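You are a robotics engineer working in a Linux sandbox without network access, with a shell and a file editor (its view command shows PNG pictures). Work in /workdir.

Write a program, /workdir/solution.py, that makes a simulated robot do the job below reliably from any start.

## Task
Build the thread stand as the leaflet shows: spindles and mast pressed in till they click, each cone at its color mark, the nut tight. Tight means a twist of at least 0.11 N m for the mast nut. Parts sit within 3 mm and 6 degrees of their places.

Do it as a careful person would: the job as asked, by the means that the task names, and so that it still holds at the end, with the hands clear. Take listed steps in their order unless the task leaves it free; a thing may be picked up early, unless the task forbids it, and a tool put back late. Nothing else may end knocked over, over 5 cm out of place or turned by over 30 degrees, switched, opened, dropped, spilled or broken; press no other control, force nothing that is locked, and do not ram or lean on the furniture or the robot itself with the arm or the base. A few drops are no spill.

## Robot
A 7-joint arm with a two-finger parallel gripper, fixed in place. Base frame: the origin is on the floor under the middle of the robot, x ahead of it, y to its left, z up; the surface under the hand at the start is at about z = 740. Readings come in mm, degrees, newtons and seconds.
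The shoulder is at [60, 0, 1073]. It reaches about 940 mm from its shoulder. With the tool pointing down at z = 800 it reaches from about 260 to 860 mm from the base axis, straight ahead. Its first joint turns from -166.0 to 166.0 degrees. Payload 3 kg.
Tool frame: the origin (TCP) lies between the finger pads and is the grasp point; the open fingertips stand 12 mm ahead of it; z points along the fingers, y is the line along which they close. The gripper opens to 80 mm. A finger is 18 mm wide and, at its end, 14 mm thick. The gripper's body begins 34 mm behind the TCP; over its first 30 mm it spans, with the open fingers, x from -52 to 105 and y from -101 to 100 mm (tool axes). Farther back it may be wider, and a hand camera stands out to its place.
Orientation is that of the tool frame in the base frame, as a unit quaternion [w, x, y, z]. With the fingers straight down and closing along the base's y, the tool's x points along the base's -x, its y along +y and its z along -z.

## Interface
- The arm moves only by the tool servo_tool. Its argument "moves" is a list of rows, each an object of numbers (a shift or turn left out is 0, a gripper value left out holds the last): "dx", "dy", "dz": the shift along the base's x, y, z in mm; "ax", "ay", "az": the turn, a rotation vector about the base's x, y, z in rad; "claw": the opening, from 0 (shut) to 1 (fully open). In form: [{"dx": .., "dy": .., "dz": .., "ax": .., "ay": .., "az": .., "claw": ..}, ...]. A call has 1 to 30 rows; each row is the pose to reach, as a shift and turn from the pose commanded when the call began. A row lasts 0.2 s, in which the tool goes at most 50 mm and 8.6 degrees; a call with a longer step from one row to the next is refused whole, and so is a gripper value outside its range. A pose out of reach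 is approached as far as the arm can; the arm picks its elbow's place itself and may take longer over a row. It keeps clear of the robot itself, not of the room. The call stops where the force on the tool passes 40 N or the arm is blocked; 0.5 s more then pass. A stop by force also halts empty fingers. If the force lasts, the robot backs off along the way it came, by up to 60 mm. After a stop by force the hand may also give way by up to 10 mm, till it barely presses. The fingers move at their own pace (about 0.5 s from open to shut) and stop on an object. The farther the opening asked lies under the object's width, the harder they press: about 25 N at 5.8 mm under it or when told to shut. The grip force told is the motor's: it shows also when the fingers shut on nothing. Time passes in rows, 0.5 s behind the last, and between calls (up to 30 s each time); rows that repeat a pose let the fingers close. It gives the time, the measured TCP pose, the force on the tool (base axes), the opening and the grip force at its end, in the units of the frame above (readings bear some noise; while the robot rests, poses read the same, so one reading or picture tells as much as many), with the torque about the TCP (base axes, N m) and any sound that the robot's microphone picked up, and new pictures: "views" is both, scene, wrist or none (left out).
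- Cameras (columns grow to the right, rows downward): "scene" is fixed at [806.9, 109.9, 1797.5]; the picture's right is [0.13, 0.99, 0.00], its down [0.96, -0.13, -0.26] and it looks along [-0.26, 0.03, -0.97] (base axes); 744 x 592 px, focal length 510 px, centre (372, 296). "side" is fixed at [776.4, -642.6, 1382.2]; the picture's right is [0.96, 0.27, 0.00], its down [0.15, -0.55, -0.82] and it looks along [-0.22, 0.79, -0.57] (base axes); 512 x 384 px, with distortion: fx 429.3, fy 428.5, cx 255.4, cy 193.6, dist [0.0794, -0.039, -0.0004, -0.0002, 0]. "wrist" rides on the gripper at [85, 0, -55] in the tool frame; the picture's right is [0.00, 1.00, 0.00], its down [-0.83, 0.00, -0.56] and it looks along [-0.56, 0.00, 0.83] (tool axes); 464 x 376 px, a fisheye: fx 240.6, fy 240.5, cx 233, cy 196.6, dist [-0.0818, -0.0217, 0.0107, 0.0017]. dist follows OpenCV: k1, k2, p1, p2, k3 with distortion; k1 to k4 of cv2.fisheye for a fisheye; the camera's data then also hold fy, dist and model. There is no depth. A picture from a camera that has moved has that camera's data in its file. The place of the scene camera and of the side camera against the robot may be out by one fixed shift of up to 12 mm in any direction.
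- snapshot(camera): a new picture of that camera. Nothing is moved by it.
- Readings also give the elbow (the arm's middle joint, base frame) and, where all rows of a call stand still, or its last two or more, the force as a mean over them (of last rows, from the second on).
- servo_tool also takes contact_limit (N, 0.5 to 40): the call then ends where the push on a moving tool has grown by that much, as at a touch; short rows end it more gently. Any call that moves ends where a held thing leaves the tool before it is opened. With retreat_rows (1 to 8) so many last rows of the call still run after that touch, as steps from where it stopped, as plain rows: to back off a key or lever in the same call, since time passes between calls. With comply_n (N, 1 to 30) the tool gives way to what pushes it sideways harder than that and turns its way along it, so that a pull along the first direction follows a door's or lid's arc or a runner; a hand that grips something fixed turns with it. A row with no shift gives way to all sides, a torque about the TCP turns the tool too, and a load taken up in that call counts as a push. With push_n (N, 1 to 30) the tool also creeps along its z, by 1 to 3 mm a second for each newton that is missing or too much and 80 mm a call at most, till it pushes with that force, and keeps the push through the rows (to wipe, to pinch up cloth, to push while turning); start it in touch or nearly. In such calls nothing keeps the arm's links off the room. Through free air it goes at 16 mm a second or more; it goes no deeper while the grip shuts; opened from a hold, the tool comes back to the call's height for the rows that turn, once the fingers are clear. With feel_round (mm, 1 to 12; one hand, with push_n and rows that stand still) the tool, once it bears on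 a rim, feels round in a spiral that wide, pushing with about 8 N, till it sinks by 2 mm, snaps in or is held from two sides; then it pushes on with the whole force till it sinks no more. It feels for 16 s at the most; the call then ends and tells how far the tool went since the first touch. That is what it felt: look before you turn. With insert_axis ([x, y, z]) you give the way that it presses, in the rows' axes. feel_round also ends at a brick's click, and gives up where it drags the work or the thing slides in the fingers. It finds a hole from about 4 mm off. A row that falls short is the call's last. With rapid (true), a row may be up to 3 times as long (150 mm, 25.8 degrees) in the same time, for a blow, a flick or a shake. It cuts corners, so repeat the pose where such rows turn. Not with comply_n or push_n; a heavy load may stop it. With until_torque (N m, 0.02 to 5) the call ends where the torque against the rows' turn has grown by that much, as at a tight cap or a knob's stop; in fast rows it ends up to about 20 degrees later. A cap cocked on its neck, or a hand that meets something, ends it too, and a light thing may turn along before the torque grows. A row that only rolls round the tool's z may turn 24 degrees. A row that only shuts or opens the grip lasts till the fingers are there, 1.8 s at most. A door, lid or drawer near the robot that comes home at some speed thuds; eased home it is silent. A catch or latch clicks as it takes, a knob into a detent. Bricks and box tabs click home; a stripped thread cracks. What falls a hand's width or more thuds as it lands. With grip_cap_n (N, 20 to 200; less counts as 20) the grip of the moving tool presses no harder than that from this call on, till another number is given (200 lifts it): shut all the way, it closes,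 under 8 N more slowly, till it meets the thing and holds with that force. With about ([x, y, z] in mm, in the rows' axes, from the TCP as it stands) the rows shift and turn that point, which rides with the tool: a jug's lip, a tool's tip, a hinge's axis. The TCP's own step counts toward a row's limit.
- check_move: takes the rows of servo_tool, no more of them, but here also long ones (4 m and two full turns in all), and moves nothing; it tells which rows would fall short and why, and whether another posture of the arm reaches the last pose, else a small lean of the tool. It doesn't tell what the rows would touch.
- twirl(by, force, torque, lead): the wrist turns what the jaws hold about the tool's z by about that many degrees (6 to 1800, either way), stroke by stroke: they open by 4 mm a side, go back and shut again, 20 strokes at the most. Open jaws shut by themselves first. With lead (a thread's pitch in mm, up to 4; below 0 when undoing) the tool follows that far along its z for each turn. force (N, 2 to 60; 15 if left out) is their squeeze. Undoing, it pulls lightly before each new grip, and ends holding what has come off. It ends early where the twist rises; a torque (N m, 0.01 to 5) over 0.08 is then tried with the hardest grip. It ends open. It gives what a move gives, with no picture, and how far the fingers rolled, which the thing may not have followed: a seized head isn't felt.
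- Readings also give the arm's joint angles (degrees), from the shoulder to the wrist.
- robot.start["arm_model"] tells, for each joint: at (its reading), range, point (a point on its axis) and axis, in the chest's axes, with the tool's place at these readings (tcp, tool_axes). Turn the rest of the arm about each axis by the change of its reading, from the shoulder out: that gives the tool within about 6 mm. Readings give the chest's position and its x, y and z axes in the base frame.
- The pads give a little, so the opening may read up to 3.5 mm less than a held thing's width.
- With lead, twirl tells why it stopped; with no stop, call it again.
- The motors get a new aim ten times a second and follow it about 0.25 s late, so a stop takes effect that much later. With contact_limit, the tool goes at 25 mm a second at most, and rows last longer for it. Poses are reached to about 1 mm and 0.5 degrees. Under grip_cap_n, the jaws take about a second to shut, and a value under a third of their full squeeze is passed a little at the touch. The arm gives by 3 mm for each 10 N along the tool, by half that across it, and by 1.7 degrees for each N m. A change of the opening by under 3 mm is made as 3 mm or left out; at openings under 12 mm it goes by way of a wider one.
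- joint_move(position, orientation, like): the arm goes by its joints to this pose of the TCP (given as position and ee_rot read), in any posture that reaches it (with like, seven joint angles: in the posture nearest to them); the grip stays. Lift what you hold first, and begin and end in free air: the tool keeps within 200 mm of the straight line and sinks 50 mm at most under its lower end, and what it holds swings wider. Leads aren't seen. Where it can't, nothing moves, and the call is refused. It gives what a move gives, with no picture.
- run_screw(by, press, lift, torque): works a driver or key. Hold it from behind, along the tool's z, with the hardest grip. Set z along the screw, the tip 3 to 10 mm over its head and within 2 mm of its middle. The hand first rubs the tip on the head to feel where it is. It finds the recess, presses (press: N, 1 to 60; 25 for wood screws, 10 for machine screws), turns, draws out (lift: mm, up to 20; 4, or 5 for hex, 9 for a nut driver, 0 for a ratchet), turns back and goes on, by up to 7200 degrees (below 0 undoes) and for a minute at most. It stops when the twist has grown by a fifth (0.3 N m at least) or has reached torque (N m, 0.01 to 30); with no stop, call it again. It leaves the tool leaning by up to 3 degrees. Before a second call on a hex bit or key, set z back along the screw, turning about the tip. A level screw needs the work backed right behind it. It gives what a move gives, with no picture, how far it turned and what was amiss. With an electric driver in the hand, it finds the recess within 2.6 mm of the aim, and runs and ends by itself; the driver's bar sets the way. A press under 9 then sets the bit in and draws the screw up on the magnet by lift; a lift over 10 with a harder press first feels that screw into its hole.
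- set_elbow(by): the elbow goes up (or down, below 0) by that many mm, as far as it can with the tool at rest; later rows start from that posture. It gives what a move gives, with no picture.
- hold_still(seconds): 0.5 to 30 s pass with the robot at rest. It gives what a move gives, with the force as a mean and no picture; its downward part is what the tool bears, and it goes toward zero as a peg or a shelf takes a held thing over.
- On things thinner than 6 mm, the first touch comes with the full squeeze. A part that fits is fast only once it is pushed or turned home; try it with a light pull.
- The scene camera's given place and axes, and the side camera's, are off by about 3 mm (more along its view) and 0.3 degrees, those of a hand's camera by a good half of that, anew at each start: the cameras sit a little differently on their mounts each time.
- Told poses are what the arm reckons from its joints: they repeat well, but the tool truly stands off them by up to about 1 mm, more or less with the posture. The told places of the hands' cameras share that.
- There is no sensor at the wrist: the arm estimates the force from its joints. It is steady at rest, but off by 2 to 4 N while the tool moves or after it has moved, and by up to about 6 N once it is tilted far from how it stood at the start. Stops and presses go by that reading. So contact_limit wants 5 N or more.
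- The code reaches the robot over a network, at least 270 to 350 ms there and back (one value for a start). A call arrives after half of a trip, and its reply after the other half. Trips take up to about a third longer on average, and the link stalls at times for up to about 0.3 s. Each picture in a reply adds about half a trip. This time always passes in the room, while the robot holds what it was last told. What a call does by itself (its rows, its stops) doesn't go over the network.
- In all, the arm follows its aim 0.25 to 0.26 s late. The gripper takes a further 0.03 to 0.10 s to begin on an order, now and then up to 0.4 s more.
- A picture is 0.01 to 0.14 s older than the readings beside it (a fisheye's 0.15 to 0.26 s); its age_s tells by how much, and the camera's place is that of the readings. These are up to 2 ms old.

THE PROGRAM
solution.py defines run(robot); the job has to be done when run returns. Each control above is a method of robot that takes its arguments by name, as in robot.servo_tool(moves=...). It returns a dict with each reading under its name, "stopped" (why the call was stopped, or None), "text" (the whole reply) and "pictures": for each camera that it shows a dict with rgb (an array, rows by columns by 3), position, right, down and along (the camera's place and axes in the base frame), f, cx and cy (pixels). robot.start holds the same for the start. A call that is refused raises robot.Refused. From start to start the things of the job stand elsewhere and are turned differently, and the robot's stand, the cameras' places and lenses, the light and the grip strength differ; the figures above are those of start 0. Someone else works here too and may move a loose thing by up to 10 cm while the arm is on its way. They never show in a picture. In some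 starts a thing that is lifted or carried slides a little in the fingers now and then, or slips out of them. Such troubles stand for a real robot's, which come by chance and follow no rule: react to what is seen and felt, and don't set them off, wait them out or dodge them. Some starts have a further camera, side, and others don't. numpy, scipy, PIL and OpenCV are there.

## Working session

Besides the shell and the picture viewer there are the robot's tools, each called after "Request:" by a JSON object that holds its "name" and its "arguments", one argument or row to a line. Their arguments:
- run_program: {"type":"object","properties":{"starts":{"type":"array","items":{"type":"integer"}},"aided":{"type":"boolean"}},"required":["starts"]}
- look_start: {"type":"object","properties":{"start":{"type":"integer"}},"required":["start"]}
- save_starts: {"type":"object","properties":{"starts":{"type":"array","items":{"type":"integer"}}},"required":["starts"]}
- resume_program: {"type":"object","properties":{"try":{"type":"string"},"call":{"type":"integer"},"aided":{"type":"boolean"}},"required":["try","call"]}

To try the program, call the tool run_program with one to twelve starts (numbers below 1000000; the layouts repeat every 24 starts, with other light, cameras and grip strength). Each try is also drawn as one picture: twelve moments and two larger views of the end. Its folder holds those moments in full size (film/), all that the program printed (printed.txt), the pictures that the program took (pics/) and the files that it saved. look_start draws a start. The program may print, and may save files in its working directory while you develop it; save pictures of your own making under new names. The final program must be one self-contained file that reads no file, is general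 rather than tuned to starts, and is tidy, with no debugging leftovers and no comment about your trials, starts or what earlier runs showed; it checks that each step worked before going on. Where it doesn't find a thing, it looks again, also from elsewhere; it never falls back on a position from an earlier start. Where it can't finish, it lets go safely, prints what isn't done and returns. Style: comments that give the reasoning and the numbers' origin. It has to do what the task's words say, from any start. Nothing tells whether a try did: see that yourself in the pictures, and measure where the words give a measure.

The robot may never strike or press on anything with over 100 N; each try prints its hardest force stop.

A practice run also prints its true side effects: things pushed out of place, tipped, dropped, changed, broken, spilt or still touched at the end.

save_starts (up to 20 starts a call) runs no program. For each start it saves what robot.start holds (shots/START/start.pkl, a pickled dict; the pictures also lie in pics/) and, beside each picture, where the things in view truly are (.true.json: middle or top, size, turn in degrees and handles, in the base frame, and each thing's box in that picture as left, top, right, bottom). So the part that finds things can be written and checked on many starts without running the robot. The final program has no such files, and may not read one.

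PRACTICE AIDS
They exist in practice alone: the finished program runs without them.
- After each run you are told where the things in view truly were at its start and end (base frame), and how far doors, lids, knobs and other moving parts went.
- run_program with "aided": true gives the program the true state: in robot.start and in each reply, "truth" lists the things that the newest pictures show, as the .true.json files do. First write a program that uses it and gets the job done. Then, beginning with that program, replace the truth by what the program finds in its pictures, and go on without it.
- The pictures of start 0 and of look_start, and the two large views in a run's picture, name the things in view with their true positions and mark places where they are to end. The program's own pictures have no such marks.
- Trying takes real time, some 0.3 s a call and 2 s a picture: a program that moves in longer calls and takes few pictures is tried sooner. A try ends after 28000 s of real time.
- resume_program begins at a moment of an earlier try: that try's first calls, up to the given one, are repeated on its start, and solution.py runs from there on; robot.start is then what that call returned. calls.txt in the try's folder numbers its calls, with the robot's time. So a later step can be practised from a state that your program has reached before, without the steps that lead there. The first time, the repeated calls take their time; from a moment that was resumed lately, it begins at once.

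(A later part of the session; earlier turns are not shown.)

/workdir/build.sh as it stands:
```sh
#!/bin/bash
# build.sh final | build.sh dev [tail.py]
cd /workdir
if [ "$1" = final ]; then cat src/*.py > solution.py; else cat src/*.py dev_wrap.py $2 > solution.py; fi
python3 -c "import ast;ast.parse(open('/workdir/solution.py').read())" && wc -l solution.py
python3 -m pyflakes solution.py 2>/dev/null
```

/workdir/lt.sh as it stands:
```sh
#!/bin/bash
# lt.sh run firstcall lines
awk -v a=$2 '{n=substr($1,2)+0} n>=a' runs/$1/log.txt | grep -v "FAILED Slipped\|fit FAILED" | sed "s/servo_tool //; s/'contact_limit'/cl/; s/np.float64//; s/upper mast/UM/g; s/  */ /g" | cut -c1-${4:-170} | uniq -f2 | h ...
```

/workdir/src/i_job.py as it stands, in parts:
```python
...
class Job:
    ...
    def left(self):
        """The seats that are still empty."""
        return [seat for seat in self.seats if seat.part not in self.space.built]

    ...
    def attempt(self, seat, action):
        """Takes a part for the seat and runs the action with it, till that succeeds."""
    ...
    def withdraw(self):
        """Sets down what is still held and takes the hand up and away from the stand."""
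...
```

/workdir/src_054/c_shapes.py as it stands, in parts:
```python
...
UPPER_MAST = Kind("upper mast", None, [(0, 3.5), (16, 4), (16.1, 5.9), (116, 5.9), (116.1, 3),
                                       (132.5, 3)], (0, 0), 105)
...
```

```bash
cd /workdir; sed -n 780,785p runs/056_start178/calls.txt | cut -c1-100; python3 mkres.py 056_start178 782; cat > tail_x.py <<'E'

def after(job):
    job.have_lain.add(UPPER_MAST); print(job.arm.pose.origin, job.arm.aim.origin)
    seat = job.left[0]; job.attempt(seat, job.fit); job.space.built.append(seat.part); job.withdraw()
E
./build.sh dev "tail_res.py tail_x.py"; sed -n '/^def right_way_round/,$p' src/d_fit.py; ./lt.sh 054_start178 530 40 | grep -v "^\[[0-9]* t[0-9]*\] {" | cut -c1-150
```

```text
780 1361.5 s servo_tool
781 1362.9 s servo_tool
782 1364.9 s servo_tool
783 1365.3 s check_move
784 1367.0 s servo_tool
785 1367.3 s snapshot
3060 solution.py
def right_way_round(views, rod, covers):
    """A fallen rod, or the same with its ends swapped, whichever fits the views better."""
    return max((settle_rod(views, way, covers) for way in (rod, flipped(rod))),
               key=lambda way: likeness(views, way, covers)[0])
[533 t815] look_at UM [-184.5 -9.7 817.1] T0.1/-25 L 0.59 was [-0.2 0. 0.1] 
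[537 t818] look_again UM [-184.7 -9.7 816.8] T0.1/-58 L 0.72 was [ 0.2 -0.1 0.4] 
[543 t828] TOOK UM head 165 lean 0 slant 0 op 12.0 43.4 load [-0.1 0. -0.1]
[545 t832] DROP UM row 11 of 14 foot [-12. -76.4 889. ] way [12. -4.6 2. ]
[545 t832] UM: it slipped out of the fingers
[563 t856] noted UM [' [ -2. -128.7 776.9] T90.0/110 ']
[569 t900] look_at UM [ -2. -129.5 776.9] T90.0/110 L 0.43 was [-0. 0.8 -0. ] 
[569 t900] SEARCH UM [ -1.7 -129.8 776.9] T90.0/-70
[577 t923] look_at UM [ -1.8 -129.5 776.9] T90.0/-70 L 0.23 was [ 0.1 -0.3 0. ] 
[581 t936] look_again UM [ -1.6 -129.3 777. ] T90.0/-70 L 0.61 was [-0.1 -0.2 -0.1] 
[588 t955] check_load UM L 0.21 -> 0.63 shift [ 1.9 0. -0. ] foot [ 9.9 -0.5 10. ] turn [0. 7. 0.3] 
[588 t955] TOOK UM head 112 lean 36 slant -48 op 10.8 42.9 load [-11.1 0. 8.9]
[588 t955] brought UM None
[593 t968] SET DOWN UM [ 269.9 -200.1 754.9] T90.0/-90 head 90 lean 30
[593 t968] not built UM 
[601 t981] look_at UM [ 265.1 -200.2 754.9] T90.0/-90 L 0.52 was [ 4.9 0. -0. ] 
[605 t988] look_again UM [ 265.1 -200.2 754.9] T90.0/-90 L 0.65 was [ 0. -0. -0.] 
[614 t1004] check_load UM L 0.55 -> 0.55 shift [ 0. -0. 0.] foot [ 0. -0. 0.] turn [ 0. -0. -0.] 
[614 t1004] TOOK UM head 90 lean 10 slant -80 op 10.8 43.0 load [2.1 0. 8.3]
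[616 t1007] DROP UM row 4 of 22 foot [ 224.7 -118.2 828. ] way [-17.4 10.5 0. ]
[616 t1007] UM: it slipped out of the fingers
[634 t1031] noted UM [' [ 217.6 -180.5 754.9] T90.0/94 ']
[641 t1078] look_at UM [ 217.4 -180.6 754.9] T90.0/94 L 0.53 was [ 0.1 0.1 -0. ] 
[641 t1078] SEARCH UM [ 217.4 -180.6 754.9] T90.0/94
[651 t1102] look_at UM [ 217.5 -180.6 754.9] T90.0/95 L 0.49 was [-0.1 0. 0. ] 
[655 t1110] look_again UM [ 217.8 -180.8 755. ] T90.0/94 L 0.47 was [-0.3 0.2 -0. ] 
[664 t1127] check_load UM L 0.29 -> 0.59 shift [1.4 0.5 3.4] foot [-22.4 2.3 60. ] turn [-0.4 34. -1.2] 
[664 t1127] TOOK UM head -86 lean 40 slant -96 op 10.8 43.6 load [-5.4 0.5 11.3]
[667 t1133] check_load UM L 0.49 -> 0.49 shift [ 0. -0. 0.] foot [0. 0. 0.] turn [ 0. -0. -0.] 
[668 t1135] brought UM ('head 4 lean 96', 'goal z', (964.2), 'short', 0, 'off', array([-0.1, 0.4]))
```

Request:
{"name": "resume_program", "arguments": {
  "try": "056_start178",
  "call": 782
}}

```text
start 178: the program ran to its end; ended at 1487 s after 73 calls; force stops 0; side effects: ts cone yellow on the floor; picture: runs/059_start178/film.png
truly, at the start (base frame, mm): foam pad middle [56.0, 517.0, 753.0], turned -91.0 degrees; cone holder middle [201.0, 268.0, 759.0], turned -111.0 degrees; yellow thread cone middle [743.0, 393.0, 802.0], turned -131.0 degrees; foam pad middle [117.0, 444.0, 753.0], turned -15.0 degrees; cone holder middle [105.0, 269.0, 763.0], turned 108.0 degrees; green thread cone middle [615.0, 517.0, 802.0], turned 0.0 degrees; foam pad middle [19.0, 317.0, 753.0], turned -146.0 degrees; cone holder middle [654.0, 311.0, 768.0], turned -40.0 degrees; red thread cone middle [615.0, 412.0, 802.0], turned 0.0 degrees; foam pad middle [132.0, 346.0, 753.0], turned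 -111.0 degrees; cone holder middle [442.0, 349.0, 768.0], turned -72.0 degrees; blue thread cone middle [760.0, 523.0, 802.0], turned 96.0 degrees; thread guide bar middle [380.0, 572.0, 765.0], turned 0.0 degrees; spindle middle [-5.0, 562.0, 794.0], turned 0.0 degrees; spindle middle [35.0, 562.0, 794.0], turned 0.0 degrees; spindle middle [75.0, 562.0, 794.0], turned 0.0 degrees
truly, at the end (base frame, mm): foam pad middle [493.0, 446.0, 775.0], turned -135.0 degrees; yellow thread cone middle [160.0, 270.0, 22.0], turned 127.0 degrees; foam pad middle [418.0, 446.0, 775.0], turned -3.0 degrees; green thread cone middle [342.0, 444.0, 833.0], turned 62.0 degrees; foam pad middle [269.0, 445.0, 775.0], turned 16.0 degrees; red thread cone middle [417.0, 445.0, 833.0], turned 16.0 degrees; foam pad middle [342.0, 445.0, 775.0], turned -95.0 degrees; cone holder middle [268.0, 445.0, 799.0], turned -160.0 degrees; blue thread cone middle [492.0, 446.0, 833.0], turned 171.0 degrees; thread guide bar middle [-119.0, 502.0, 744.0], turned -90.0 degrees; spindle middle [268.0, 445.0, 800.0], turned -17.0 degrees; black mast tube middle [380.0, 491.0, 813.0], turned -30.0 degrees; steel mast rod middle [380.0, 491.0, 922.0], turned -30.0 degrees; mast nut middle [536.0, 344.0, 757.0], turned -114.0 degrees; thread stand base middle [380.0, 459.0, 760.0], turned 0.0 degrees; thread stand board middle [380.0, 447.0, 753.0], turned 0.0 degrees
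[  -0.7  -80.6 1005.2] [  -0.7  -80.  1005.1]
upper mast: it went all the way in without a click, so it is upside down
upper mast: it has not clicked yet and needs a new hold from above
calls 855 time 1486 real 152
```

```bash
cd /workdir; awk 'length>100' src/*.py; ./build.sh final; cp solution.py final_060.py; rm -rf src_060; cp -r src src_060; grep -n "open(\|_log\|truth\|pickle" solution.py
```

```text
2935 solution.py
```

Request:
{"name": "run_program", "arguments": {
  "starts": [201,202,203,204,205,206,207,208,209,210,211,212]
}}

```text
start 201: the program ran to its end; ended at 966 s after 574 calls; force stops 0; side effects: none; picture: runs/060_start201/film.png
truly, at the start (base frame, mm): foam pad middle [332.0, 470.0, 753.0], turned 129.0 degrees; cone holder middle [319.0, 211.0, 768.0], turned 87.0 degrees; yellow thread cone middle [754.0, -169.0, 802.0], turned 81.0 degrees; foam pad middle [386.0, 269.0, 753.0], turned 125.0 degrees; cone holder middle [613.0, -156.0, 764.0], turned 39.0 degrees; green thread cone middle [765.0, 37.0, 802.0], turned -45.0 degrees; foam pad middle [353.0, 118.0, 753.0], turned -39.0 degrees; cone holder middle [417.0, 31.0, 759.0], turned -88.0 degrees; red thread cone middle [691.0, -38.0, 802.0], turned -45.0 degrees; foam pad middle [359.0, 346.0, 753.0], turned -150.0 degrees; cone holder middle [557.0, -11.0, 768.0], turned -70.0 degrees; blue thread cone middle [851.0, -75.0, 802.0], turned 141.0 degrees; thread guide bar middle [638.0, 242.0, 765.0], turned -45.0 degrees; spindle middle [359.0, 507.0, 794.0], turned -45.0 degrees; spindle middle [387.0, 479.0, 794.0], turned -45.0 degrees; spindle middle [415.0, 450.0, 794.0], turned -45.0 degrees
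truly, at the end (base frame, mm): foam pad middle [468.0, 232.0, 775.0], turned 82.0 degrees; cone holder middle [521.0, 179.0, 799.0], turned 58.0 degrees; yellow thread cone middle [468.0, 232.0, 833.0], turned 126.0 degrees; foam pad middle [522.0, 179.0, 775.0], turned 108.0 degrees; cone holder middle [628.0, 73.0, 799.0], turned 23.0 degrees; green thread cone middle [521.0, 179.0, 833.0], turned 0.0 degrees; foam pad middle [628.0, 73.0, 775.0], turned -51.0 degrees; cone holder middle [469.0, 232.0, 799.0], turned -67.0 degrees; red thread cone middle [574.0, 126.0, 833.0], turned -29.0 degrees; foam pad middle [574.0, 126.0, 775.0], turned 144.0 degrees; cone holder middle [575.0, 125.0, 799.0], turned -69.0 degrees; blue thread cone middle [627.0, 73.0, 833.0], turned 156.0 degrees; thread guide bar middle [581.0, 185.0, 975.0], turned -45.0 degrees; spindle middle [522.0, 179.0, 800.0], turned -89.0 degrees; spindle middle [575.0, 126.0, 800.0], turned -88.0 degrees; spindle middle [628.0, 72.0, 800.0], turned -89.0 degrees
foam pad: it isn't where it was last seen
The thread stand is built.

start 202: the program ran to its end; ended at 1071 s after 612 calls; force stops 0; side effects: none; picture: runs/060_start202/film.png
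truly, at the start (base frame, mm): foam pad middle [56.0, 517.0, 753.0], turned -91.0 degrees; cone holder middle [201.0, 268.0, 759.0], turned -111.0 degrees; yellow thread cone middle [743.0, 393.0, 802.0], turned -131.0 degrees; foam pad middle [117.0, 444.0, 753.0], turned -15.0 degrees; cone holder middle [105.0, 269.0, 763.0], turned 108.0 degrees; green thread cone middle [615.0, 517.0, 802.0], turned 0.0 degrees; foam pad middle [19.0, 317.0, 753.0], turned -146.0 degrees; cone holder middle [654.0, 311.0, 768.0], turned -40.0 degrees; red thread cone middle [615.0, 412.0, 802.0], turned 0.0 degrees; foam pad middle [132.0, 346.0, 753.0], turned -111.0 degrees; cone holder middle [442.0, 349.0, 768.0], turned -72.0 degrees; blue thread cone middle [760.0, 523.0, 802.0], turned 96.0 degrees; thread guide bar middle [380.0, 572.0, 765.0], turned 0.0 degrees; spindle middle [-5.0, 562.0, 794.0], turned 0.0 degrees; spindle middle [35.0, 562.0, 794.0], turned 0.0 degrees; spindle middle [75.0, 562.0, 794.0], turned 0.0 degrees
truly, at the end (base frame, mm): foam pad middle [493.0, 445.0, 775.0], turned -138.0 degrees; cone holder middle [418.0, 445.0, 799.0], turned -116.0 degrees; yellow thread cone middle [267.0, 446.0, 833.0], turned -102.0 degrees; foam pad middle [417.0, 444.0, 775.0], turned -8.0 degrees; cone holder middle [493.0, 445.0, 799.0], turned -19.0 degrees; green thread cone middle [342.0, 445.0, 833.0], turned 60.0 degrees; foam pad middle [268.0, 445.0, 775.0], turned -157.0 degrees; cone holder middle [343.0, 445.0, 799.0], turned 21.0 degrees; red thread cone middle [419.0, 446.0, 833.0], turned 15.0 degrees; foam pad middle [343.0, 445.0, 775.0], turned -95.0 degrees; cone holder middle [267.0, 446.0, 799.0], turned -87.0 degrees; blue thread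 cone middle [492.0, 446.0, 833.0], turned 119.0 degrees; thread guide bar middle [380.0, 490.0, 975.0], turned -180.0 degrees; spindle middle [493.0, 445.0, 800.0], turned -47.0 degrees; spindle middle [418.0, 445.0, 800.0], turned -47.0 degrees; spindle middle [343.0, 445.0, 800.0], turned -32.0 degrees
blue cone: it slipped out of the fingers
The thread stand is built.

start 203: the program ran to its end; ended at 1015 s after 584 calls; force stops 0; side effects: none; picture: runs/060_start203/film.png
truly, at the start (base frame, mm): foam pad middle [7.0, 530.0, 753.0], turned -99.0 degrees; cone holder middle [51.0, 321.0, 763.0], turned -150.0 degrees; yellow thread cone middle [756.0, 397.0, 802.0], turned 4.0 degrees; foam pad middle [162.0, 540.0, 753.0], turned -49.0 degrees; cone holder middle [258.0, 318.0, 763.0], turned 32.0 degrees; green thread cone middle [615.0, 567.0, 802.0], turned 0.0 degrees; foam pad middle [48.0, 669.0, 751.0], turned -21.0 degrees; cone holder middle [548.0, 317.0, 763.0], turned 98.0 degrees; red thread cone middle [615.0, 462.0, 802.0], turned 0.0 degrees; foam pad middle [147.0, 400.0, 753.0], turned -100.0 degrees; cone holder middle [446.0, 401.0, 768.0], turned -160.0 degrees; blue thread cone middle [733.0, 546.0, 802.0], turned 39.0 degrees; thread guide bar middle [380.0, 622.0, 765.0], turned 0.0 degrees; spindle middle [-5.0, 612.0, 794.0], turned 0.0 degrees; spindle middle [35.0, 612.0, 794.0], turned 0.0 degrees; spindle middle [75.0, 612.0, 794.0], turned 0.0 degrees
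truly, at the end (base frame, mm): foam pad middle [343.0, 494.0, 775.0], turned -99.0 degrees; cone holder middle [493.0, 496.0, 799.0], turned 157.0 degrees; yellow thread cone middle [268.0, 495.0, 833.0], turned -57.0 degrees; foam pad middle [417.0, 495.0, 775.0], turned -107.0 degrees; cone holder middle [342.0, 495.0, 799.0], turned 47.0 degrees; green thread cone middle [341.0, 495.0, 833.0], turned 45.0 degrees; foam pad middle [493.0, 494.0, 775.0], turned -67.0 degrees; cone holder middle [418.0, 495.0, 799.0], turned 142.0 degrees; red thread cone middle [418.0, 494.0, 833.0], turned 15.0 degrees; foam pad middle [267.0, 495.0, 775.0], turned -96.0 degrees; cone holder middle [268.0, 495.0, 799.0], turned -167.0 degrees; blue thread cone middle [493.0, 496.0, 833.0], turned 129.0 degrees; thread guide bar middle [381.0, 540.0, 975.0], turned -180.0 degrees; spindle middle [493.0, 495.0, 800.0], turned -47.0 degrees; spindle middle [418.0, 495.0, 800.0], turned -47.0 degrees; spindle middle [343.0, 495.0, 800.0], turned -31.0 degrees
cone holder: it isn't where it was last seen
The thread stand is built.

start 204: the program ran to its end; ended at 644 s after 305 calls; force stops 0; side effects: none; picture: runs/060_start204/film.png
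truly, at the start (base frame, mm): foam pad middle [-2.0, 359.0, 753.0], turned 107.0 degrees; cone holder middle [301.0, 345.0, 768.0], turned -143.0 degrees; yellow thread cone middle [708.0, 407.0, 802.0], turned 117.0 degrees; foam pad middle [34.0, 500.0, 753.0], turned -158.0 degrees; cone holder middle [502.0, 347.0, 768.0], turned -67.0 degrees; green thread cone middle [565.0, 567.0, 802.0], turned 0.0 degrees; foam pad middle [121.0, 332.0, 752.0], turned 21.0 degrees; cone holder middle [195.0, 349.0, 768.0], turned -38.0 degrees; red thread cone middle [565.0, 462.0, 802.0], turned 0.0 degrees; foam pad middle [115.0, 445.0, 753.0], turned -88.0 degrees; cone holder middle [412.0, 380.0, 768.0], turned 89.0 degrees; blue thread cone middle [677.0, 616.0, 802.0], turned 169.0 degrees; thread guide bar middle [330.0, 622.0, 765.0], turned 0.0 degrees; spindle middle [-55.0, 612.0, 794.0], turned 0.0 degrees; spindle middle [-15.0, 612.0, 794.0], turned 0.0 degrees; spindle middle [25.0, 612.0, 794.0], turned 0.0 degrees
truly, at the end (base frame, mm): foam pad middle [-2.0, 359.0, 753.0], turned 107.0 degrees; cone holder middle [301.0, 345.0, 768.0], turned -143.0 degrees; yellow thread cone middle [708.0, 407.0, 802.0], turned 117.0 degrees; foam pad middle [34.0, 500.0, 753.0], turned -158.0 degrees; cone holder middle [502.0, 347.0, 768.0], turned -66.0 degrees; green thread cone middle [565.0, 567.0, 802.0], turned 0.0 degrees; foam pad middle [121.0, 332.0, 752.0], turned 21.0 degrees; cone holder middle [195.0, 349.0, 768.0], turned -38.0 degrees; red thread cone middle [565.0, 462.0, 802.0], turned 0.0 degrees; foam pad middle [115.0, 445.0, 753.0], turned -88.0 degrees; cone holder middle [412.0, 380.0, 768.0], turned 89.0 degrees; blue thread cone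 middle [677.0, 616.0, 802.0], turned 169.0 degrees; thread guide bar middle [-168.0, 472.0, 744.0], turned 90.0 degrees; spindle middle [293.0, 495.0, 800.0], turned -43.0 degrees; spindle middle [368.0, 495.0, 800.0], turned -43.0 degrees; spindle middle [443.0, 495.0, 800.0], turned -43.0 degrees
spindle: it slipped out of the fingers
Stopped: no spindle is to be seen.
Not fitted: spindle, foam pad, foam pad, foam pad, foam pad, cone holder, cone holder, cone holder, cone holder, lower mast, yellow cone, green cone, red cone, blue cone, upper mast, guide bar, nut.

start 205: the program ran to its end; ended at 1141 s after 642 calls; force stops 0; side effects: none; picture: runs/060_start205/film.png
truly, at the start (base frame, mm): foam pad middle [503.0, 590.0, 750.0], turned -2.0 degrees; cone holder middle [414.0, 143.0, 754.0], turned 142.0 degrees; yellow thread cone middle [829.0, -110.0, 802.0], turned -19.0 degrees; foam pad middle [458.0, 443.0, 753.0], turned -45.0 degrees; cone holder middle [292.0, 331.0, 768.0], turned 170.0 degrees; green thread cone middle [836.0, 107.0, 802.0], turned -45.0 degrees; foam pad middle [426.0, 239.0, 753.0], turned 49.0 degrees; cone holder middle [630.0, -6.0, 768.0], turned 96.0 degrees; red thread cone middle [762.0, 33.0, 802.0], turned -45.0 degrees; foam pad middle [363.0, 380.0, 753.0], turned 60.0 degrees; cone holder middle [613.0, 69.0, 768.0], turned -45.0 degrees; blue thread cone middle [950.0, 28.0, 802.0], turned 170.0 degrees; thread guide bar middle [709.0, 313.0, 765.0], turned -45.0 degrees; spindle middle [429.0, 578.0, 794.0], turned -45.0 degrees; spindle middle [458.0, 549.0, 794.0], turned -45.0 degrees; spindle middle [486.0, 521.0, 794.0], turned -45.0 degrees
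truly, at the end (base frame, mm): foam pad middle [697.0, 144.0, 775.0], turned -45.0 degrees; cone holder middle [698.0, 144.0, 799.0], turned 157.0 degrees; yellow thread cone middle [540.0, 303.0, 833.0], turned 26.0 degrees; foam pad middle [645.0, 197.0, 775.0], turned -90.0 degrees; cone holder middle [592.0, 249.0, 799.0], turned -105.0 degrees; green thread cone middle [590.0, 249.0, 833.0], turned -11.0 degrees; foam pad middle [593.0, 249.0, 775.0], turned 55.0 degrees; cone holder middle [540.0, 302.0, 799.0], turned -158.0 degrees; red thread cone middle [645.0, 196.0, 833.0], turned -30.0 degrees; foam pad middle [539.0, 302.0, 775.0], turned -4.0 degrees; cone holder middle [645.0, 197.0, 799.0], turned -29.0 degrees; blue thread cone middle [698.0, 145.0, 833.0], turned -100.0 degrees; thread guide bar middle [652.0, 255.0, 975.0], turned 135.0 degrees; spindle middle [645.0, 196.0, 800.0], turned -88.0 degrees; spindle middle [592.0, 249.0, 800.0], turned -73.0 degrees; spindle middle [698.0, 143.0, 800.0], turned -88.0 degrees
cone holder: it slipped out of the fingers
The thread stand is built.

start 206: the program ran to its end; ended at 1212 s after 655 calls; force stops 0; side effects: none; picture: runs/060_start206/film.png
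truly, at the start (base frame, mm): foam pad middle [230.0, 392.0, 753.0], turned -9.0 degrees; cone holder middle [332.0, 118.0, 763.0], turned -34.0 degrees; yellow thread cone middle [739.0, -159.0, 802.0], turned -86.0 degrees; foam pad middle [461.0, 116.0, 753.0], turned 44.0 degrees; cone holder middle [289.0, 197.0, 768.0], turned 43.0 degrees; green thread cone middle [765.0, 37.0, 802.0], turned -45.0 degrees; foam pad middle [206.0, 268.0, 753.0], turned -121.0 degrees; cone holder middle [637.0, -186.0, 763.0], turned 127.0 degrees; red thread cone middle [691.0, -38.0, 802.0], turned -45.0 degrees; foam pad middle [363.0, 346.0, 753.0], turned 5.0 degrees; cone holder middle [660.0, -114.0, 768.0], turned -178.0 degrees; blue thread cone middle [837.0, -76.0, 802.0], turned -98.0 degrees; thread guide bar middle [638.0, 242.0, 765.0], turned -45.0 degrees; spindle middle [359.0, 507.0, 794.0], turned -45.0 degrees; spindle middle [387.0, 479.0, 794.0], turned -45.0 degrees; spindle middle [415.0, 450.0, 794.0], turned -45.0 degrees
truly, at the end (base frame, mm): foam pad middle [469.0, 231.0, 775.0], turned -44.0 degrees; cone holder middle [628.0, 72.0, 799.0], turned -167.0 degrees; yellow thread cone middle [469.0, 231.0, 833.0], turned -41.0 degrees; foam pad middle [522.0, 178.0, 775.0], turned 74.0 degrees; cone holder middle [575.0, 125.0, 799.0], turned 28.0 degrees; green thread cone middle [522.0, 178.0, 833.0], turned -30.0 degrees; foam pad middle [628.0, 72.0, 775.0], turned 151.0 degrees; cone holder middle [469.0, 232.0, 799.0], turned 156.0 degrees; red thread cone middle [574.0, 126.0, 833.0], turned 60.0 degrees; foam pad middle [575.0, 125.0, 775.0], turned -36.0 degrees; cone holder middle [522.0, 178.0, 799.0], turned -178.0 degrees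; blue thread cone middle [628.0, 73.0, 833.0], turned -82.0 degrees; thread guide bar middle [580.0, 185.0, 975.0], turned -45.0 degrees; spindle middle [522.0, 178.0, 800.0], turned -88.0 degrees; spindle middle [575.0, 125.0, 800.0], turned -88.0 degrees; spindle middle [628.0, 72.0, 800.0], turned -88.0 degrees
foam pad: it isn't where it was last seen
lower mast: it slipped out of the fingers
lower mast: it has not clicked yet and needs a new hold from above
The thread stand is built.

start 207: the program ran to its end; ended at 954 s after 554 calls; force stops 0; side effects: none; picture: runs/060_start207/film.png
truly, at the start (base frame, mm): foam pad middle [435.0, 66.0, 753.0], turned 1.0 degrees; cone holder middle [310.0, 96.0, 768.0], turned 142.0 degrees; yellow thread cone middle [364.0, -666.0, 802.0], turned 167.0 degrees; foam pad middle [351.0, -246.0, 753.0], turned 93.0 degrees; cone holder middle [268.0, -346.0, 763.0], turned 5.0 degrees; green thread cone middle [517.0, -515.0, 802.0], turned -90.0 degrees; foam pad middle [329.0, -96.0, 753.0], turned 15.0 degrees; cone holder middle [323.0, -14.0, 768.0], turned -48.0 degrees; red thread cone middle [412.0, -515.0, 802.0], turned -90.0 degrees; foam pad middle [471.0, -17.0, 753.0], turned -53.0 degrees; cone holder middle [332.0, -385.0, 768.0], turned -90.0 degrees; blue thread cone middle [493.0, -632.0, 802.0], turned 162.0 degrees; thread guide bar middle [572.0, -280.0, 765.0], turned -90.0 degrees; spindle middle [562.0, 105.0, 794.0], turned -90.0 degrees; spindle middle [562.0, 65.0, 794.0], turned -90.0 degrees; spindle middle [562.0, 25.0, 794.0], turned -90.0 degrees
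truly, at the end (base frame, mm): foam pad middle [445.0, -168.0, 775.0], turned -15.0 degrees; cone holder middle [445.0, -393.0, 799.0], turned 66.0 degrees; yellow thread cone middle [443.0, -167.0, 833.0], turned -150.0 degrees; foam pad middle [445.0, -243.0, 775.0], turned 63.0 degrees; cone holder middle [445.0, -242.0, 799.0], turned 51.0 degrees; green thread cone middle [444.0, -242.0, 833.0], turned -46.0 degrees; foam pad middle [445.0, -392.0, 775.0], turned -16.0 degrees; cone holder middle [445.0, -317.0, 799.0], turned -82.0 degrees; red thread cone middle [445.0, -317.0, 833.0], turned -75.0 degrees; foam pad middle [445.0, -317.0, 775.0], turned -81.0 degrees; cone holder middle [444.0, -168.0, 799.0], turned -78.0 degrees; blue thread cone middle [445.0, -392.0, 833.0], turned 162.0 degrees; thread guide bar middle [491.0, -280.0, 975.0], turned -90.0 degrees; spindle middle [445.0, -318.0, 800.0], turned -149.0 degrees; spindle middle [445.0, -243.0, 800.0], turned -137.0 degrees; spindle middle [445.0, -393.0, 800.0], turned -149.0 degrees
The thread stand is built.

start 208: the program ran to its end; ended at 995 s after 555 calls; force stops 0; side effects: none; picture: runs/060_start208/film.png
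truly, at the start (base frame, mm): foam pad middle [310.0, 467.0, 753.0], turned 81.0 degrees; cone holder middle [513.0, 95.0, 768.0], turned -65.0 degrees; yellow thread cone middle [787.0, -131.0, 802.0], turned 31.0 degrees; foam pad middle [508.0, 525.0, 749.0], turned -145.0 degrees; cone holder middle [332.0, 267.0, 768.0], turned 92.0 degrees; green thread cone middle [800.0, 72.0, 802.0], turned -45.0 degrees; foam pad middle [264.0, 305.0, 753.0], turned 81.0 degrees; cone holder middle [401.0, 124.0, 763.0], turned 24.0 degrees; red thread cone middle [726.0, -2.0, 802.0], turned -45.0 degrees; foam pad middle [454.0, 328.0, 753.0], turned -139.0 degrees; cone holder middle [590.0, 3.0, 768.0], turned -105.0 degrees; blue thread cone middle [928.0, 20.0, 802.0], turned -12.0 degrees; thread guide bar middle [673.0, 277.0, 765.0], turned -45.0 degrees; spindle middle [394.0, 542.0, 794.0], turned -45.0 degrees; spindle middle [422.0, 514.0, 794.0], turned -45.0 degrees; spindle middle [450.0, 486.0, 794.0], turned -45.0 degrees
truly, at the end (base frame, mm): foam pad middle [557.0, 213.0, 775.0], turned 54.0 degrees; cone holder middle [503.0, 267.0, 799.0], turned -50.0 degrees; yellow thread cone middle [504.0, 268.0, 833.0], turned 76.0 degrees; foam pad middle [662.0, 108.0, 775.0], turned 103.0 degrees; cone holder middle [556.0, 214.0, 799.0], turned 91.0 degrees; green thread cone middle [556.0, 215.0, 833.0], turned 0.0 degrees; foam pad middle [503.0, 266.0, 775.0], turned 54.0 degrees; cone holder middle [663.0, 108.0, 799.0], turned 39.0 degrees; red thread cone middle [610.0, 162.0, 833.0], turned -30.0 degrees; foam pad middle [610.0, 161.0, 775.0], turned -155.0 degrees; cone holder middle [610.0, 161.0, 799.0], turned -63.0 degrees; blue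 thread cone middle [662.0, 109.0, 833.0], turned 78.0 degrees; thread guide bar middle [616.0, 220.0, 975.0], turned -45.0 degrees; spindle middle [557.0, 214.0, 800.0], turned -88.0 degrees; spindle middle [610.0, 161.0, 800.0], turned -89.0 degrees; spindle middle [504.0, 267.0, 800.0], turned -60.0 degrees
The thread stand is built.

start 209: the program ran to its end; ended at 986 s after 580 calls; force stops 0; side effects: none; picture: runs/060_start209/film.png
truly, at the start (base frame, mm): foam pad middle [9.0, 600.0, 753.0], turned 46.0 degrees; cone holder middle [320.0, 414.0, 768.0], turned -130.0 degrees; yellow thread cone middle [715.0, 512.0, 802.0], turned 0.0 degrees; foam pad middle [175.0, 553.0, 753.0], turned -89.0 degrees; cone holder middle [213.0, 389.0, 768.0], turned 50.0 degrees; green thread cone middle [615.0, 617.0, 802.0], turned 0.0 degrees; foam pad middle [67.0, 421.0, 753.0], turned -80.0 degrees; cone holder middle [374.0, 369.0, 763.0], turned 0.0 degrees; red thread cone middle [615.0, 512.0, 802.0], turned 0.0 degrees; foam pad middle [139.0, 444.0, 753.0], turned 90.0 degrees; cone holder middle [703.0, 438.0, 768.0], turned 99.0 degrees; blue thread cone middle [738.0, 602.0, 802.0], turned 133.0 degrees; thread guide bar middle [380.0, 672.0, 765.0], turned 0.0 degrees; spindle middle [-5.0, 662.0, 794.0], turned 0.0 degrees; spindle middle [35.0, 662.0, 794.0], turned 0.0 degrees; spindle middle [75.0, 662.0, 794.0], turned 0.0 degrees
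truly, at the end (base frame, mm): foam pad middle [492.0, 545.0, 775.0], turned 8.0 degrees; cone holder middle [343.0, 546.0, 799.0], turned -130.0 degrees; yellow thread cone middle [268.0, 546.0, 833.0], turned 30.0 degrees; foam pad middle [268.0, 546.0, 775.0], turned -83.0 degrees; cone holder middle [267.0, 545.0, 799.0], turned 34.0 degrees; green thread cone middle [344.0, 546.0, 833.0], turned -15.0 degrees; foam pad middle [418.0, 544.0, 775.0], turned -117.0 degrees; cone holder middle [493.0, 545.0, 799.0], turned 20.0 degrees; red thread cone middle [418.0, 546.0, 833.0], turned 104.0 degrees; foam pad middle [342.0, 546.0, 775.0], turned 80.0 degrees; cone holder middle [417.0, 545.0, 799.0], turned 113.0 degrees; blue thread cone middle [494.0, 546.0, 833.0], turned -152.0 degrees; thread guide bar middle [381.0, 592.0, 975.0], turned -180.0 degrees; spindle middle [493.0, 545.0, 800.0], turned -47.0 degrees; spindle middle [418.0, 545.0, 800.0], turned -33.0 degrees; spindle middle [268.0, 545.0, 800.0], turned -15.0 degrees
foam pad: it isn't where it was last seen
The thread stand is built.

start 210: the program ran to its end; ended at 1101 s after 642 calls; force stops 0; side effects: none; picture: runs/060_start210/film.png
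truly, at the start (base frame, mm): foam pad middle [310.0, 399.0, 753.0], turned -21.0 degrees; cone holder middle [279.0, 322.0, 768.0], turned -51.0 degrees; yellow thread cone middle [882.0, -86.0, 802.0], turned 157.0 degrees; foam pad middle [422.0, 408.0, 753.0], turned -45.0 degrees; cone holder middle [311.0, 209.0, 763.0], turned 162.0 degrees; green thread cone middle [800.0, 72.0, 802.0], turned -45.0 degrees; foam pad middle [393.0, 147.0, 752.0], turned 33.0 degrees; cone holder middle [542.0, 129.0, 768.0], turned -131.0 degrees; red thread cone middle [726.0, -2.0, 802.0], turned -45.0 degrees; foam pad middle [363.0, 312.0, 753.0], turned 82.0 degrees; cone holder middle [684.0, -94.0, 768.0], turned 114.0 degrees; blue thread cone middle [915.0, 33.0, 802.0], turned 69.0 degrees; thread guide bar middle [673.0, 277.0, 765.0], turned -45.0 degrees; spindle middle [394.0, 542.0, 794.0], turned -45.0 degrees; spindle middle [422.0, 514.0, 794.0], turned -45.0 degrees; spindle middle [450.0, 486.0, 794.0], turned -45.0 degrees
truly, at the end (base frame, mm): foam pad middle [503.0, 267.0, 775.0], turned -36.0 degrees; cone holder middle [504.0, 267.0, 799.0], turned -96.0 degrees; yellow thread cone middle [505.0, 267.0, 833.0], turned -173.0 degrees; foam pad middle [610.0, 161.0, 775.0], turned -115.0 degrees; cone holder middle [663.0, 108.0, 799.0], turned 100.0 degrees; green thread cone middle [557.0, 213.0, 833.0], turned -60.0 degrees; foam pad middle [663.0, 108.0, 775.0], turned 14.0 degrees; cone holder middle [556.0, 214.0, 799.0], turned -151.0 degrees; red thread cone middle [610.0, 162.0, 833.0], turned 59.0 degrees; foam pad middle [557.0, 214.0, 775.0], turned 36.0 degrees; cone holder middle [610.0, 161.0, 799.0], turned 174.0 degrees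; blue thread cone middle [663.0, 109.0, 833.0], turned 144.0 degrees; thread guide bar middle [616.0, 220.0, 975.0], turned -45.0 degrees; spindle middle [557.0, 214.0, 800.0], turned -88.0 degrees; spindle middle [610.0, 161.0, 800.0], turned -89.0 degrees; spindle middle [663.0, 108.0, 800.0], turned -88.0 degrees
foam pad: it slipped out of the fingers
foam pad: it isn't where it was last seen
cone holder: it slipped out of the fingers
The thread stand is built.

start 211: the program ran to its end; ended at 1123 s after 684 calls; force stops 0; side effects: none; picture: runs/060_start211/film.png
truly, at the start (base frame, mm): foam pad middle [158.0, 356.0, 753.0], turned 168.0 degrees; cone holder middle [7.0, 287.0, 754.0], turned -161.0 degrees; yellow thread cone middle [678.0, 477.0, 802.0], turned -155.0 degrees; foam pad middle [33.0, 526.0, 753.0], turned 62.0 degrees; cone holder middle [245.0, 382.0, 768.0], turned 0.0 degrees; green thread cone middle [515.0, 567.0, 802.0], turned 0.0 degrees; foam pad middle [-122.0, 411.0, 753.0], turned -128.0 degrees; cone holder middle [439.0, 320.0, 759.0], turned 117.0 degrees; red thread cone middle [515.0, 462.0, 802.0], turned 0.0 degrees; foam pad middle [28.0, 432.0, 753.0], turned 27.0 degrees; cone holder middle [552.0, 370.0, 768.0], turned -73.0 degrees; blue thread cone middle [637.0, 612.0, 802.0], turned 75.0 degrees; thread guide bar middle [280.0, 622.0, 765.0], turned 0.0 degrees; spindle middle [-105.0, 612.0, 794.0], turned 0.0 degrees; spindle middle [-65.0, 612.0, 794.0], turned 0.0 degrees; spindle middle [-25.0, 612.0, 794.0], turned 0.0 degrees
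truly, at the end (base frame, mm): foam pad middle [242.0, 495.0, 775.0], turned 153.0 degrees; cone holder middle [392.0, 495.0, 799.0], turned 68.0 degrees; yellow thread cone middle [167.0, 495.0, 833.0], turned -110.0 degrees; foam pad middle [392.0, 495.0, 775.0], turned 10.0 degrees; cone holder middle [167.0, 495.0, 799.0], turned -13.0 degrees; green thread cone middle [242.0, 495.0, 833.0], turned 45.0 degrees; foam pad middle [167.0, 495.0, 775.0], turned 174.0 degrees; cone holder middle [242.0, 496.0, 799.0], turned -167.0 degrees; red thread cone middle [317.0, 496.0, 833.0], turned 15.0 degrees; foam pad middle [317.0, 495.0, 775.0], turned -135.0 degrees; cone holder middle [317.0, 495.0, 799.0], turned -38.0 degrees; blue thread cone middle [392.0, 496.0, 833.0], turned 121.0 degrees; thread guide bar middle [281.0, 542.0, 975.0], turned 0.0 degrees; spindle middle [242.0, 495.0, 800.0], turned -44.0 degrees; spindle middle [317.0, 495.0, 800.0], turned -43.0 degrees; spindle middle [167.0, 495.0, 800.0], turned -15.0 degrees
foam pad: it slipped out of the fingers
foam pad: it isn't where it was last seen
foam pad: it slipped out of the fingers
The thread stand is built.

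start 212: the program ran to its end; ended at 1361 s after 761 calls; force stops 0; side effects: none; picture: runs/060_start212/film.png
truly, at the start (base frame, mm): foam pad middle [-8.0, 413.0, 753.0], turned -66.0 degrees; cone holder middle [238.0, 298.0, 768.0], turned 36.0 degrees; yellow thread cone middle [721.0, 379.0, 802.0], turned -72.0 degrees; foam pad middle [139.0, 485.0, 753.0], turned -13.0 degrees; cone holder middle [511.0, 270.0, 759.0], turned 157.0 degrees; green thread cone middle [615.0, 517.0, 802.0], turned 0.0 degrees; foam pad middle [51.0, 318.0, 753.0], turned 60.0 degrees; cone holder middle [356.0, 302.0, 768.0], turned 156.0 degrees; red thread cone middle [615.0, 412.0, 802.0], turned 0.0 degrees; foam pad middle [154.0, 411.0, 753.0], turned -176.0 degrees; cone holder middle [485.0, 332.0, 768.0], turned 0.0 degrees; blue thread cone middle [746.0, 508.0, 802.0], turned 58.0 degrees; thread guide bar middle [380.0, 572.0, 765.0], turned 0.0 degrees; spindle middle [-5.0, 562.0, 794.0], turned 0.0 degrees; spindle middle [35.0, 562.0, 794.0], turned 0.0 degrees; spindle middle [75.0, 562.0, 794.0], turned 0.0 degrees
truly, at the end (base frame, mm): foam pad middle [417.0, 445.0, 775.0], turned -112.0 degrees; cone holder middle [343.0, 444.0, 799.0], turned 36.0 degrees; yellow thread cone middle [268.0, 446.0, 833.0], turned -39.0 degrees; foam pad middle [493.0, 444.0, 775.0], turned -43.0 degrees; cone holder middle [492.0, 444.0, 799.0], turned 171.0 degrees; green thread cone middle [345.0, 444.0, 833.0], turned -45.0 degrees; foam pad middle [268.0, 444.0, 775.0], turned 11.0 degrees; cone holder middle [268.0, 445.0, 799.0], turned 158.0 degrees; red thread cone middle [417.0, 444.0, 833.0], turned 105.0 degrees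; foam pad middle [343.0, 444.0, 775.0], turned 169.0 degrees; cone holder middle [418.0, 445.0, 799.0], turned -15.0 degrees; blue thread cone middle [492.0, 445.0, 833.0], turned 133.0 degrees; thread guide bar middle [381.0, 490.0, 975.0], turned 180.0 degrees; spindle middle [493.0, 445.0, 800.0], turned -46.0 degrees; spindle middle [268.0, 445.0, 800.0], turned 58.0 degrees; spindle middle [418.0, 445.0, 800.0], turned 23.0 degrees
spindle: it slipped out of the fingers
spindle: it slipped out of the fingers
spindle: it has passed beside its hole
spindle: it has not clicked yet and needs a new hold from above
foam pad: it isn't where it was last seen
green cone: it slipped out of the fingers
The thread stand is built.
```

```bash
cd /workdir; ls runs/060_start204/pics | grep png | tr '\n' ' '; echo; sed -n 128,150p runs/060_start204/calls.txt | tr '\n' ';'; python3 - <<'E'
import cv2
im=cv2.imread('runs/060_start204/film.png'); print(im.shape)
E
```

```text
000_scene.png 000_side.png 000_wrist.png 004_wrist.png 008_wrist.png 012_wrist.png 016_wrist.png 019_wrist.png 023_wrist.png 027_wrist.png 031_wrist.png 034_wrist.png 038_wrist.png 041_wrist.png 045_wrist.png 049_wrist.png 052_wrist.png 056_wrist.png 059_wrist.png 064_wrist.png 068_wrist.png 087_wrist.png 092_wrist.png 102_wrist.png 115_wrist.png 120_wrist.png 130_wrist.png 142_wrist.png 146_wrist.png 156_wrist.png 167_wrist.png 171_wrist.png 185_wrist.png 188_wrist.png 192_wrist.png 195_wrist.png 199_wrist.png 202_wrist.png 205_wrist.png 209_wrist.png 212_wrist.png 215_wrist.png 218_wrist.png 221_wrist.png 225_wrist.png 229_wrist.png 232_wrist.png 235_wrist.png 238_wrist.png 242_wrist.png 245_wrist.png 248_wrist.png 251_wrist.png 254_wrist.png 258_wrist.png 261_wrist.png 264_wrist.png 267_wrist.png 271_wrist.png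 274_wrist.png 277_wrist.png 280_wrist.png 283_wrist.png 286_wrist.png 290_wrist.png 293_wrist.png 296_wrist.png 300_wrist.png 303_wrist.png 306_wrist.png 309_wrist.png 312_wrist.png 315_wrist.png 318_wrist.png 322_wrist.png 325_wrist.png 328_wrist.png 331_wrist.png 334_wrist.png 338_wrist.png 342_wrist.png 345_wrist.png 
128 218.8 s servo_tool;129 219.3 s check_move;130 224.1 s servo_tool;131 224.4 s snapshot;132 226.2 s servo_tool;133 228.8 s servo_tool;134 231.2 s servo_tool;135 232.6 s servo_tool;136 234.5 s servo_tool;137 235.6 s check_move;138 236.0 s check_move;139 236.5 s check_move;140 239.6 s servo_tool;141 239.9 s snapshot;142 240.8 s check_move;143 241.3 s check_move;144 243.2 s servo_tool;145 243.5 s snapshot;146 244.3 s check_move;147 244.8 s check_move;148 246.0 s servo_tool;149 248.8 s servo_tool;150 250.3 s servo_tool;(1000, 1280, 3)
```

View /workdir/runs/060_start204/film.png

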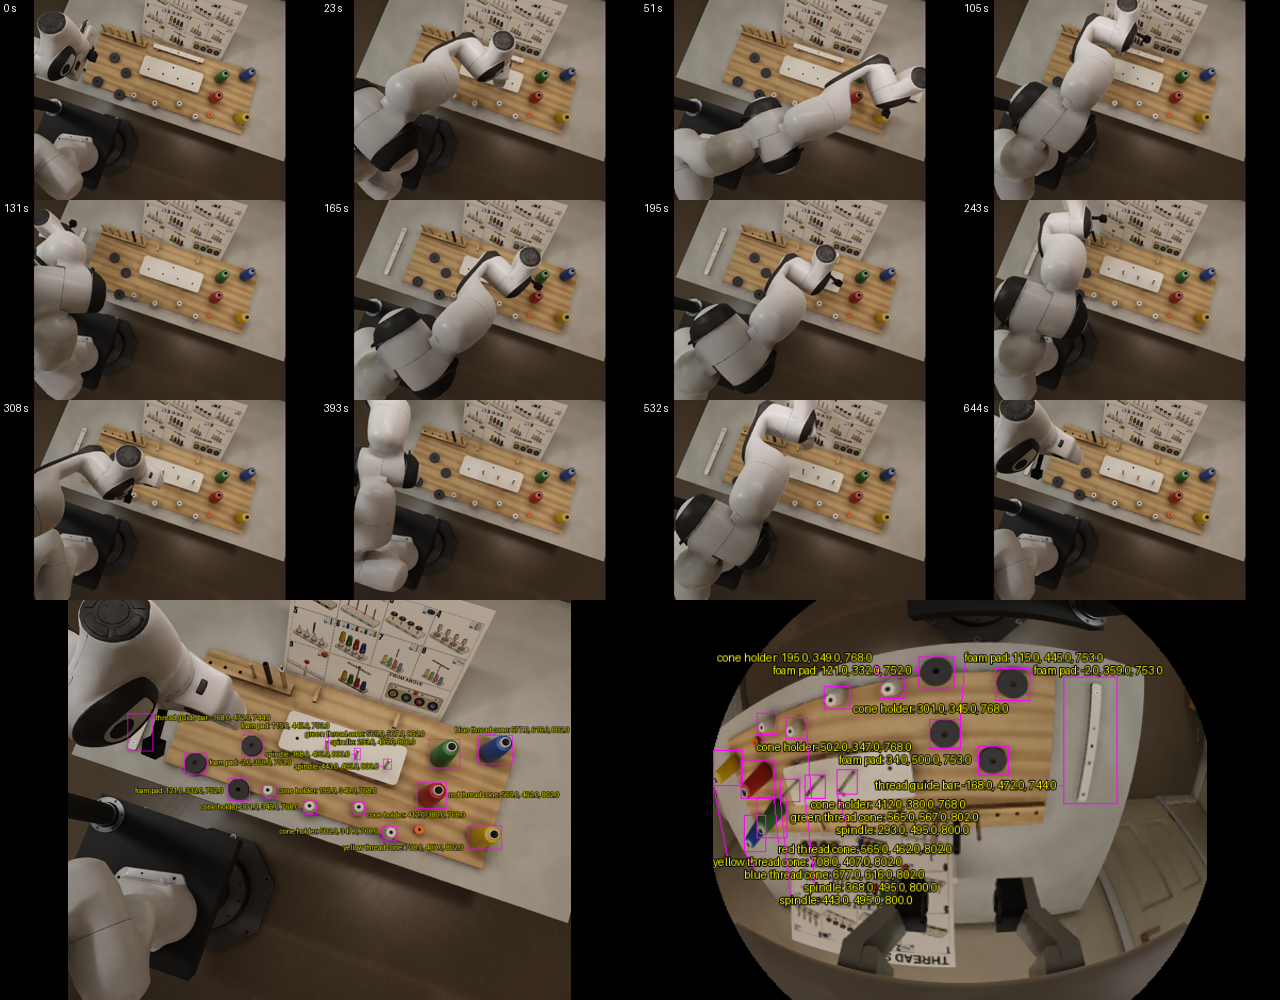

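```bash
cd /workdir; python3 - <<'E'
import cv2,numpy as np
ims=[]
for n in (171,185,188,192,209,212,215,218,238):
    im=cv2.imread(f'runs/060_start204/pics/{n:03d}_wrist.png'); cv2.putText(im,str(n),(3,15),0,0.5,(0,255,255),1); ims.append(im)
cv2.imwrite('v/a.png',np.vstack([np.hstack(ims[i:i+3]) for i in (0,3,6)]))
E
sed -n 148,166p runs/060_start204/calls.txt | tr '\n' ';'
```

```text
148 246.0 s servo_tool;149 248.8 s servo_tool;150 250.3 s servo_tool;151 252.0 s servo_tool;152 253.3 s servo_tool;153 254.8 s servo_tool;154 256.4 s servo_tool;155 256.8 s check_move;156 261.5 s servo_tool;157 261.9 s snapshot;158 262.5 s check_move;159 265.4 s servo_tool;160 265.7 s snapshot;161 266.3 s check_move;162 270.4 s servo_tool;163 270.7 s snapshot;164 272.1 s check_move;165 274.9 s servo_tool;166 275.3 s snapshot;
```

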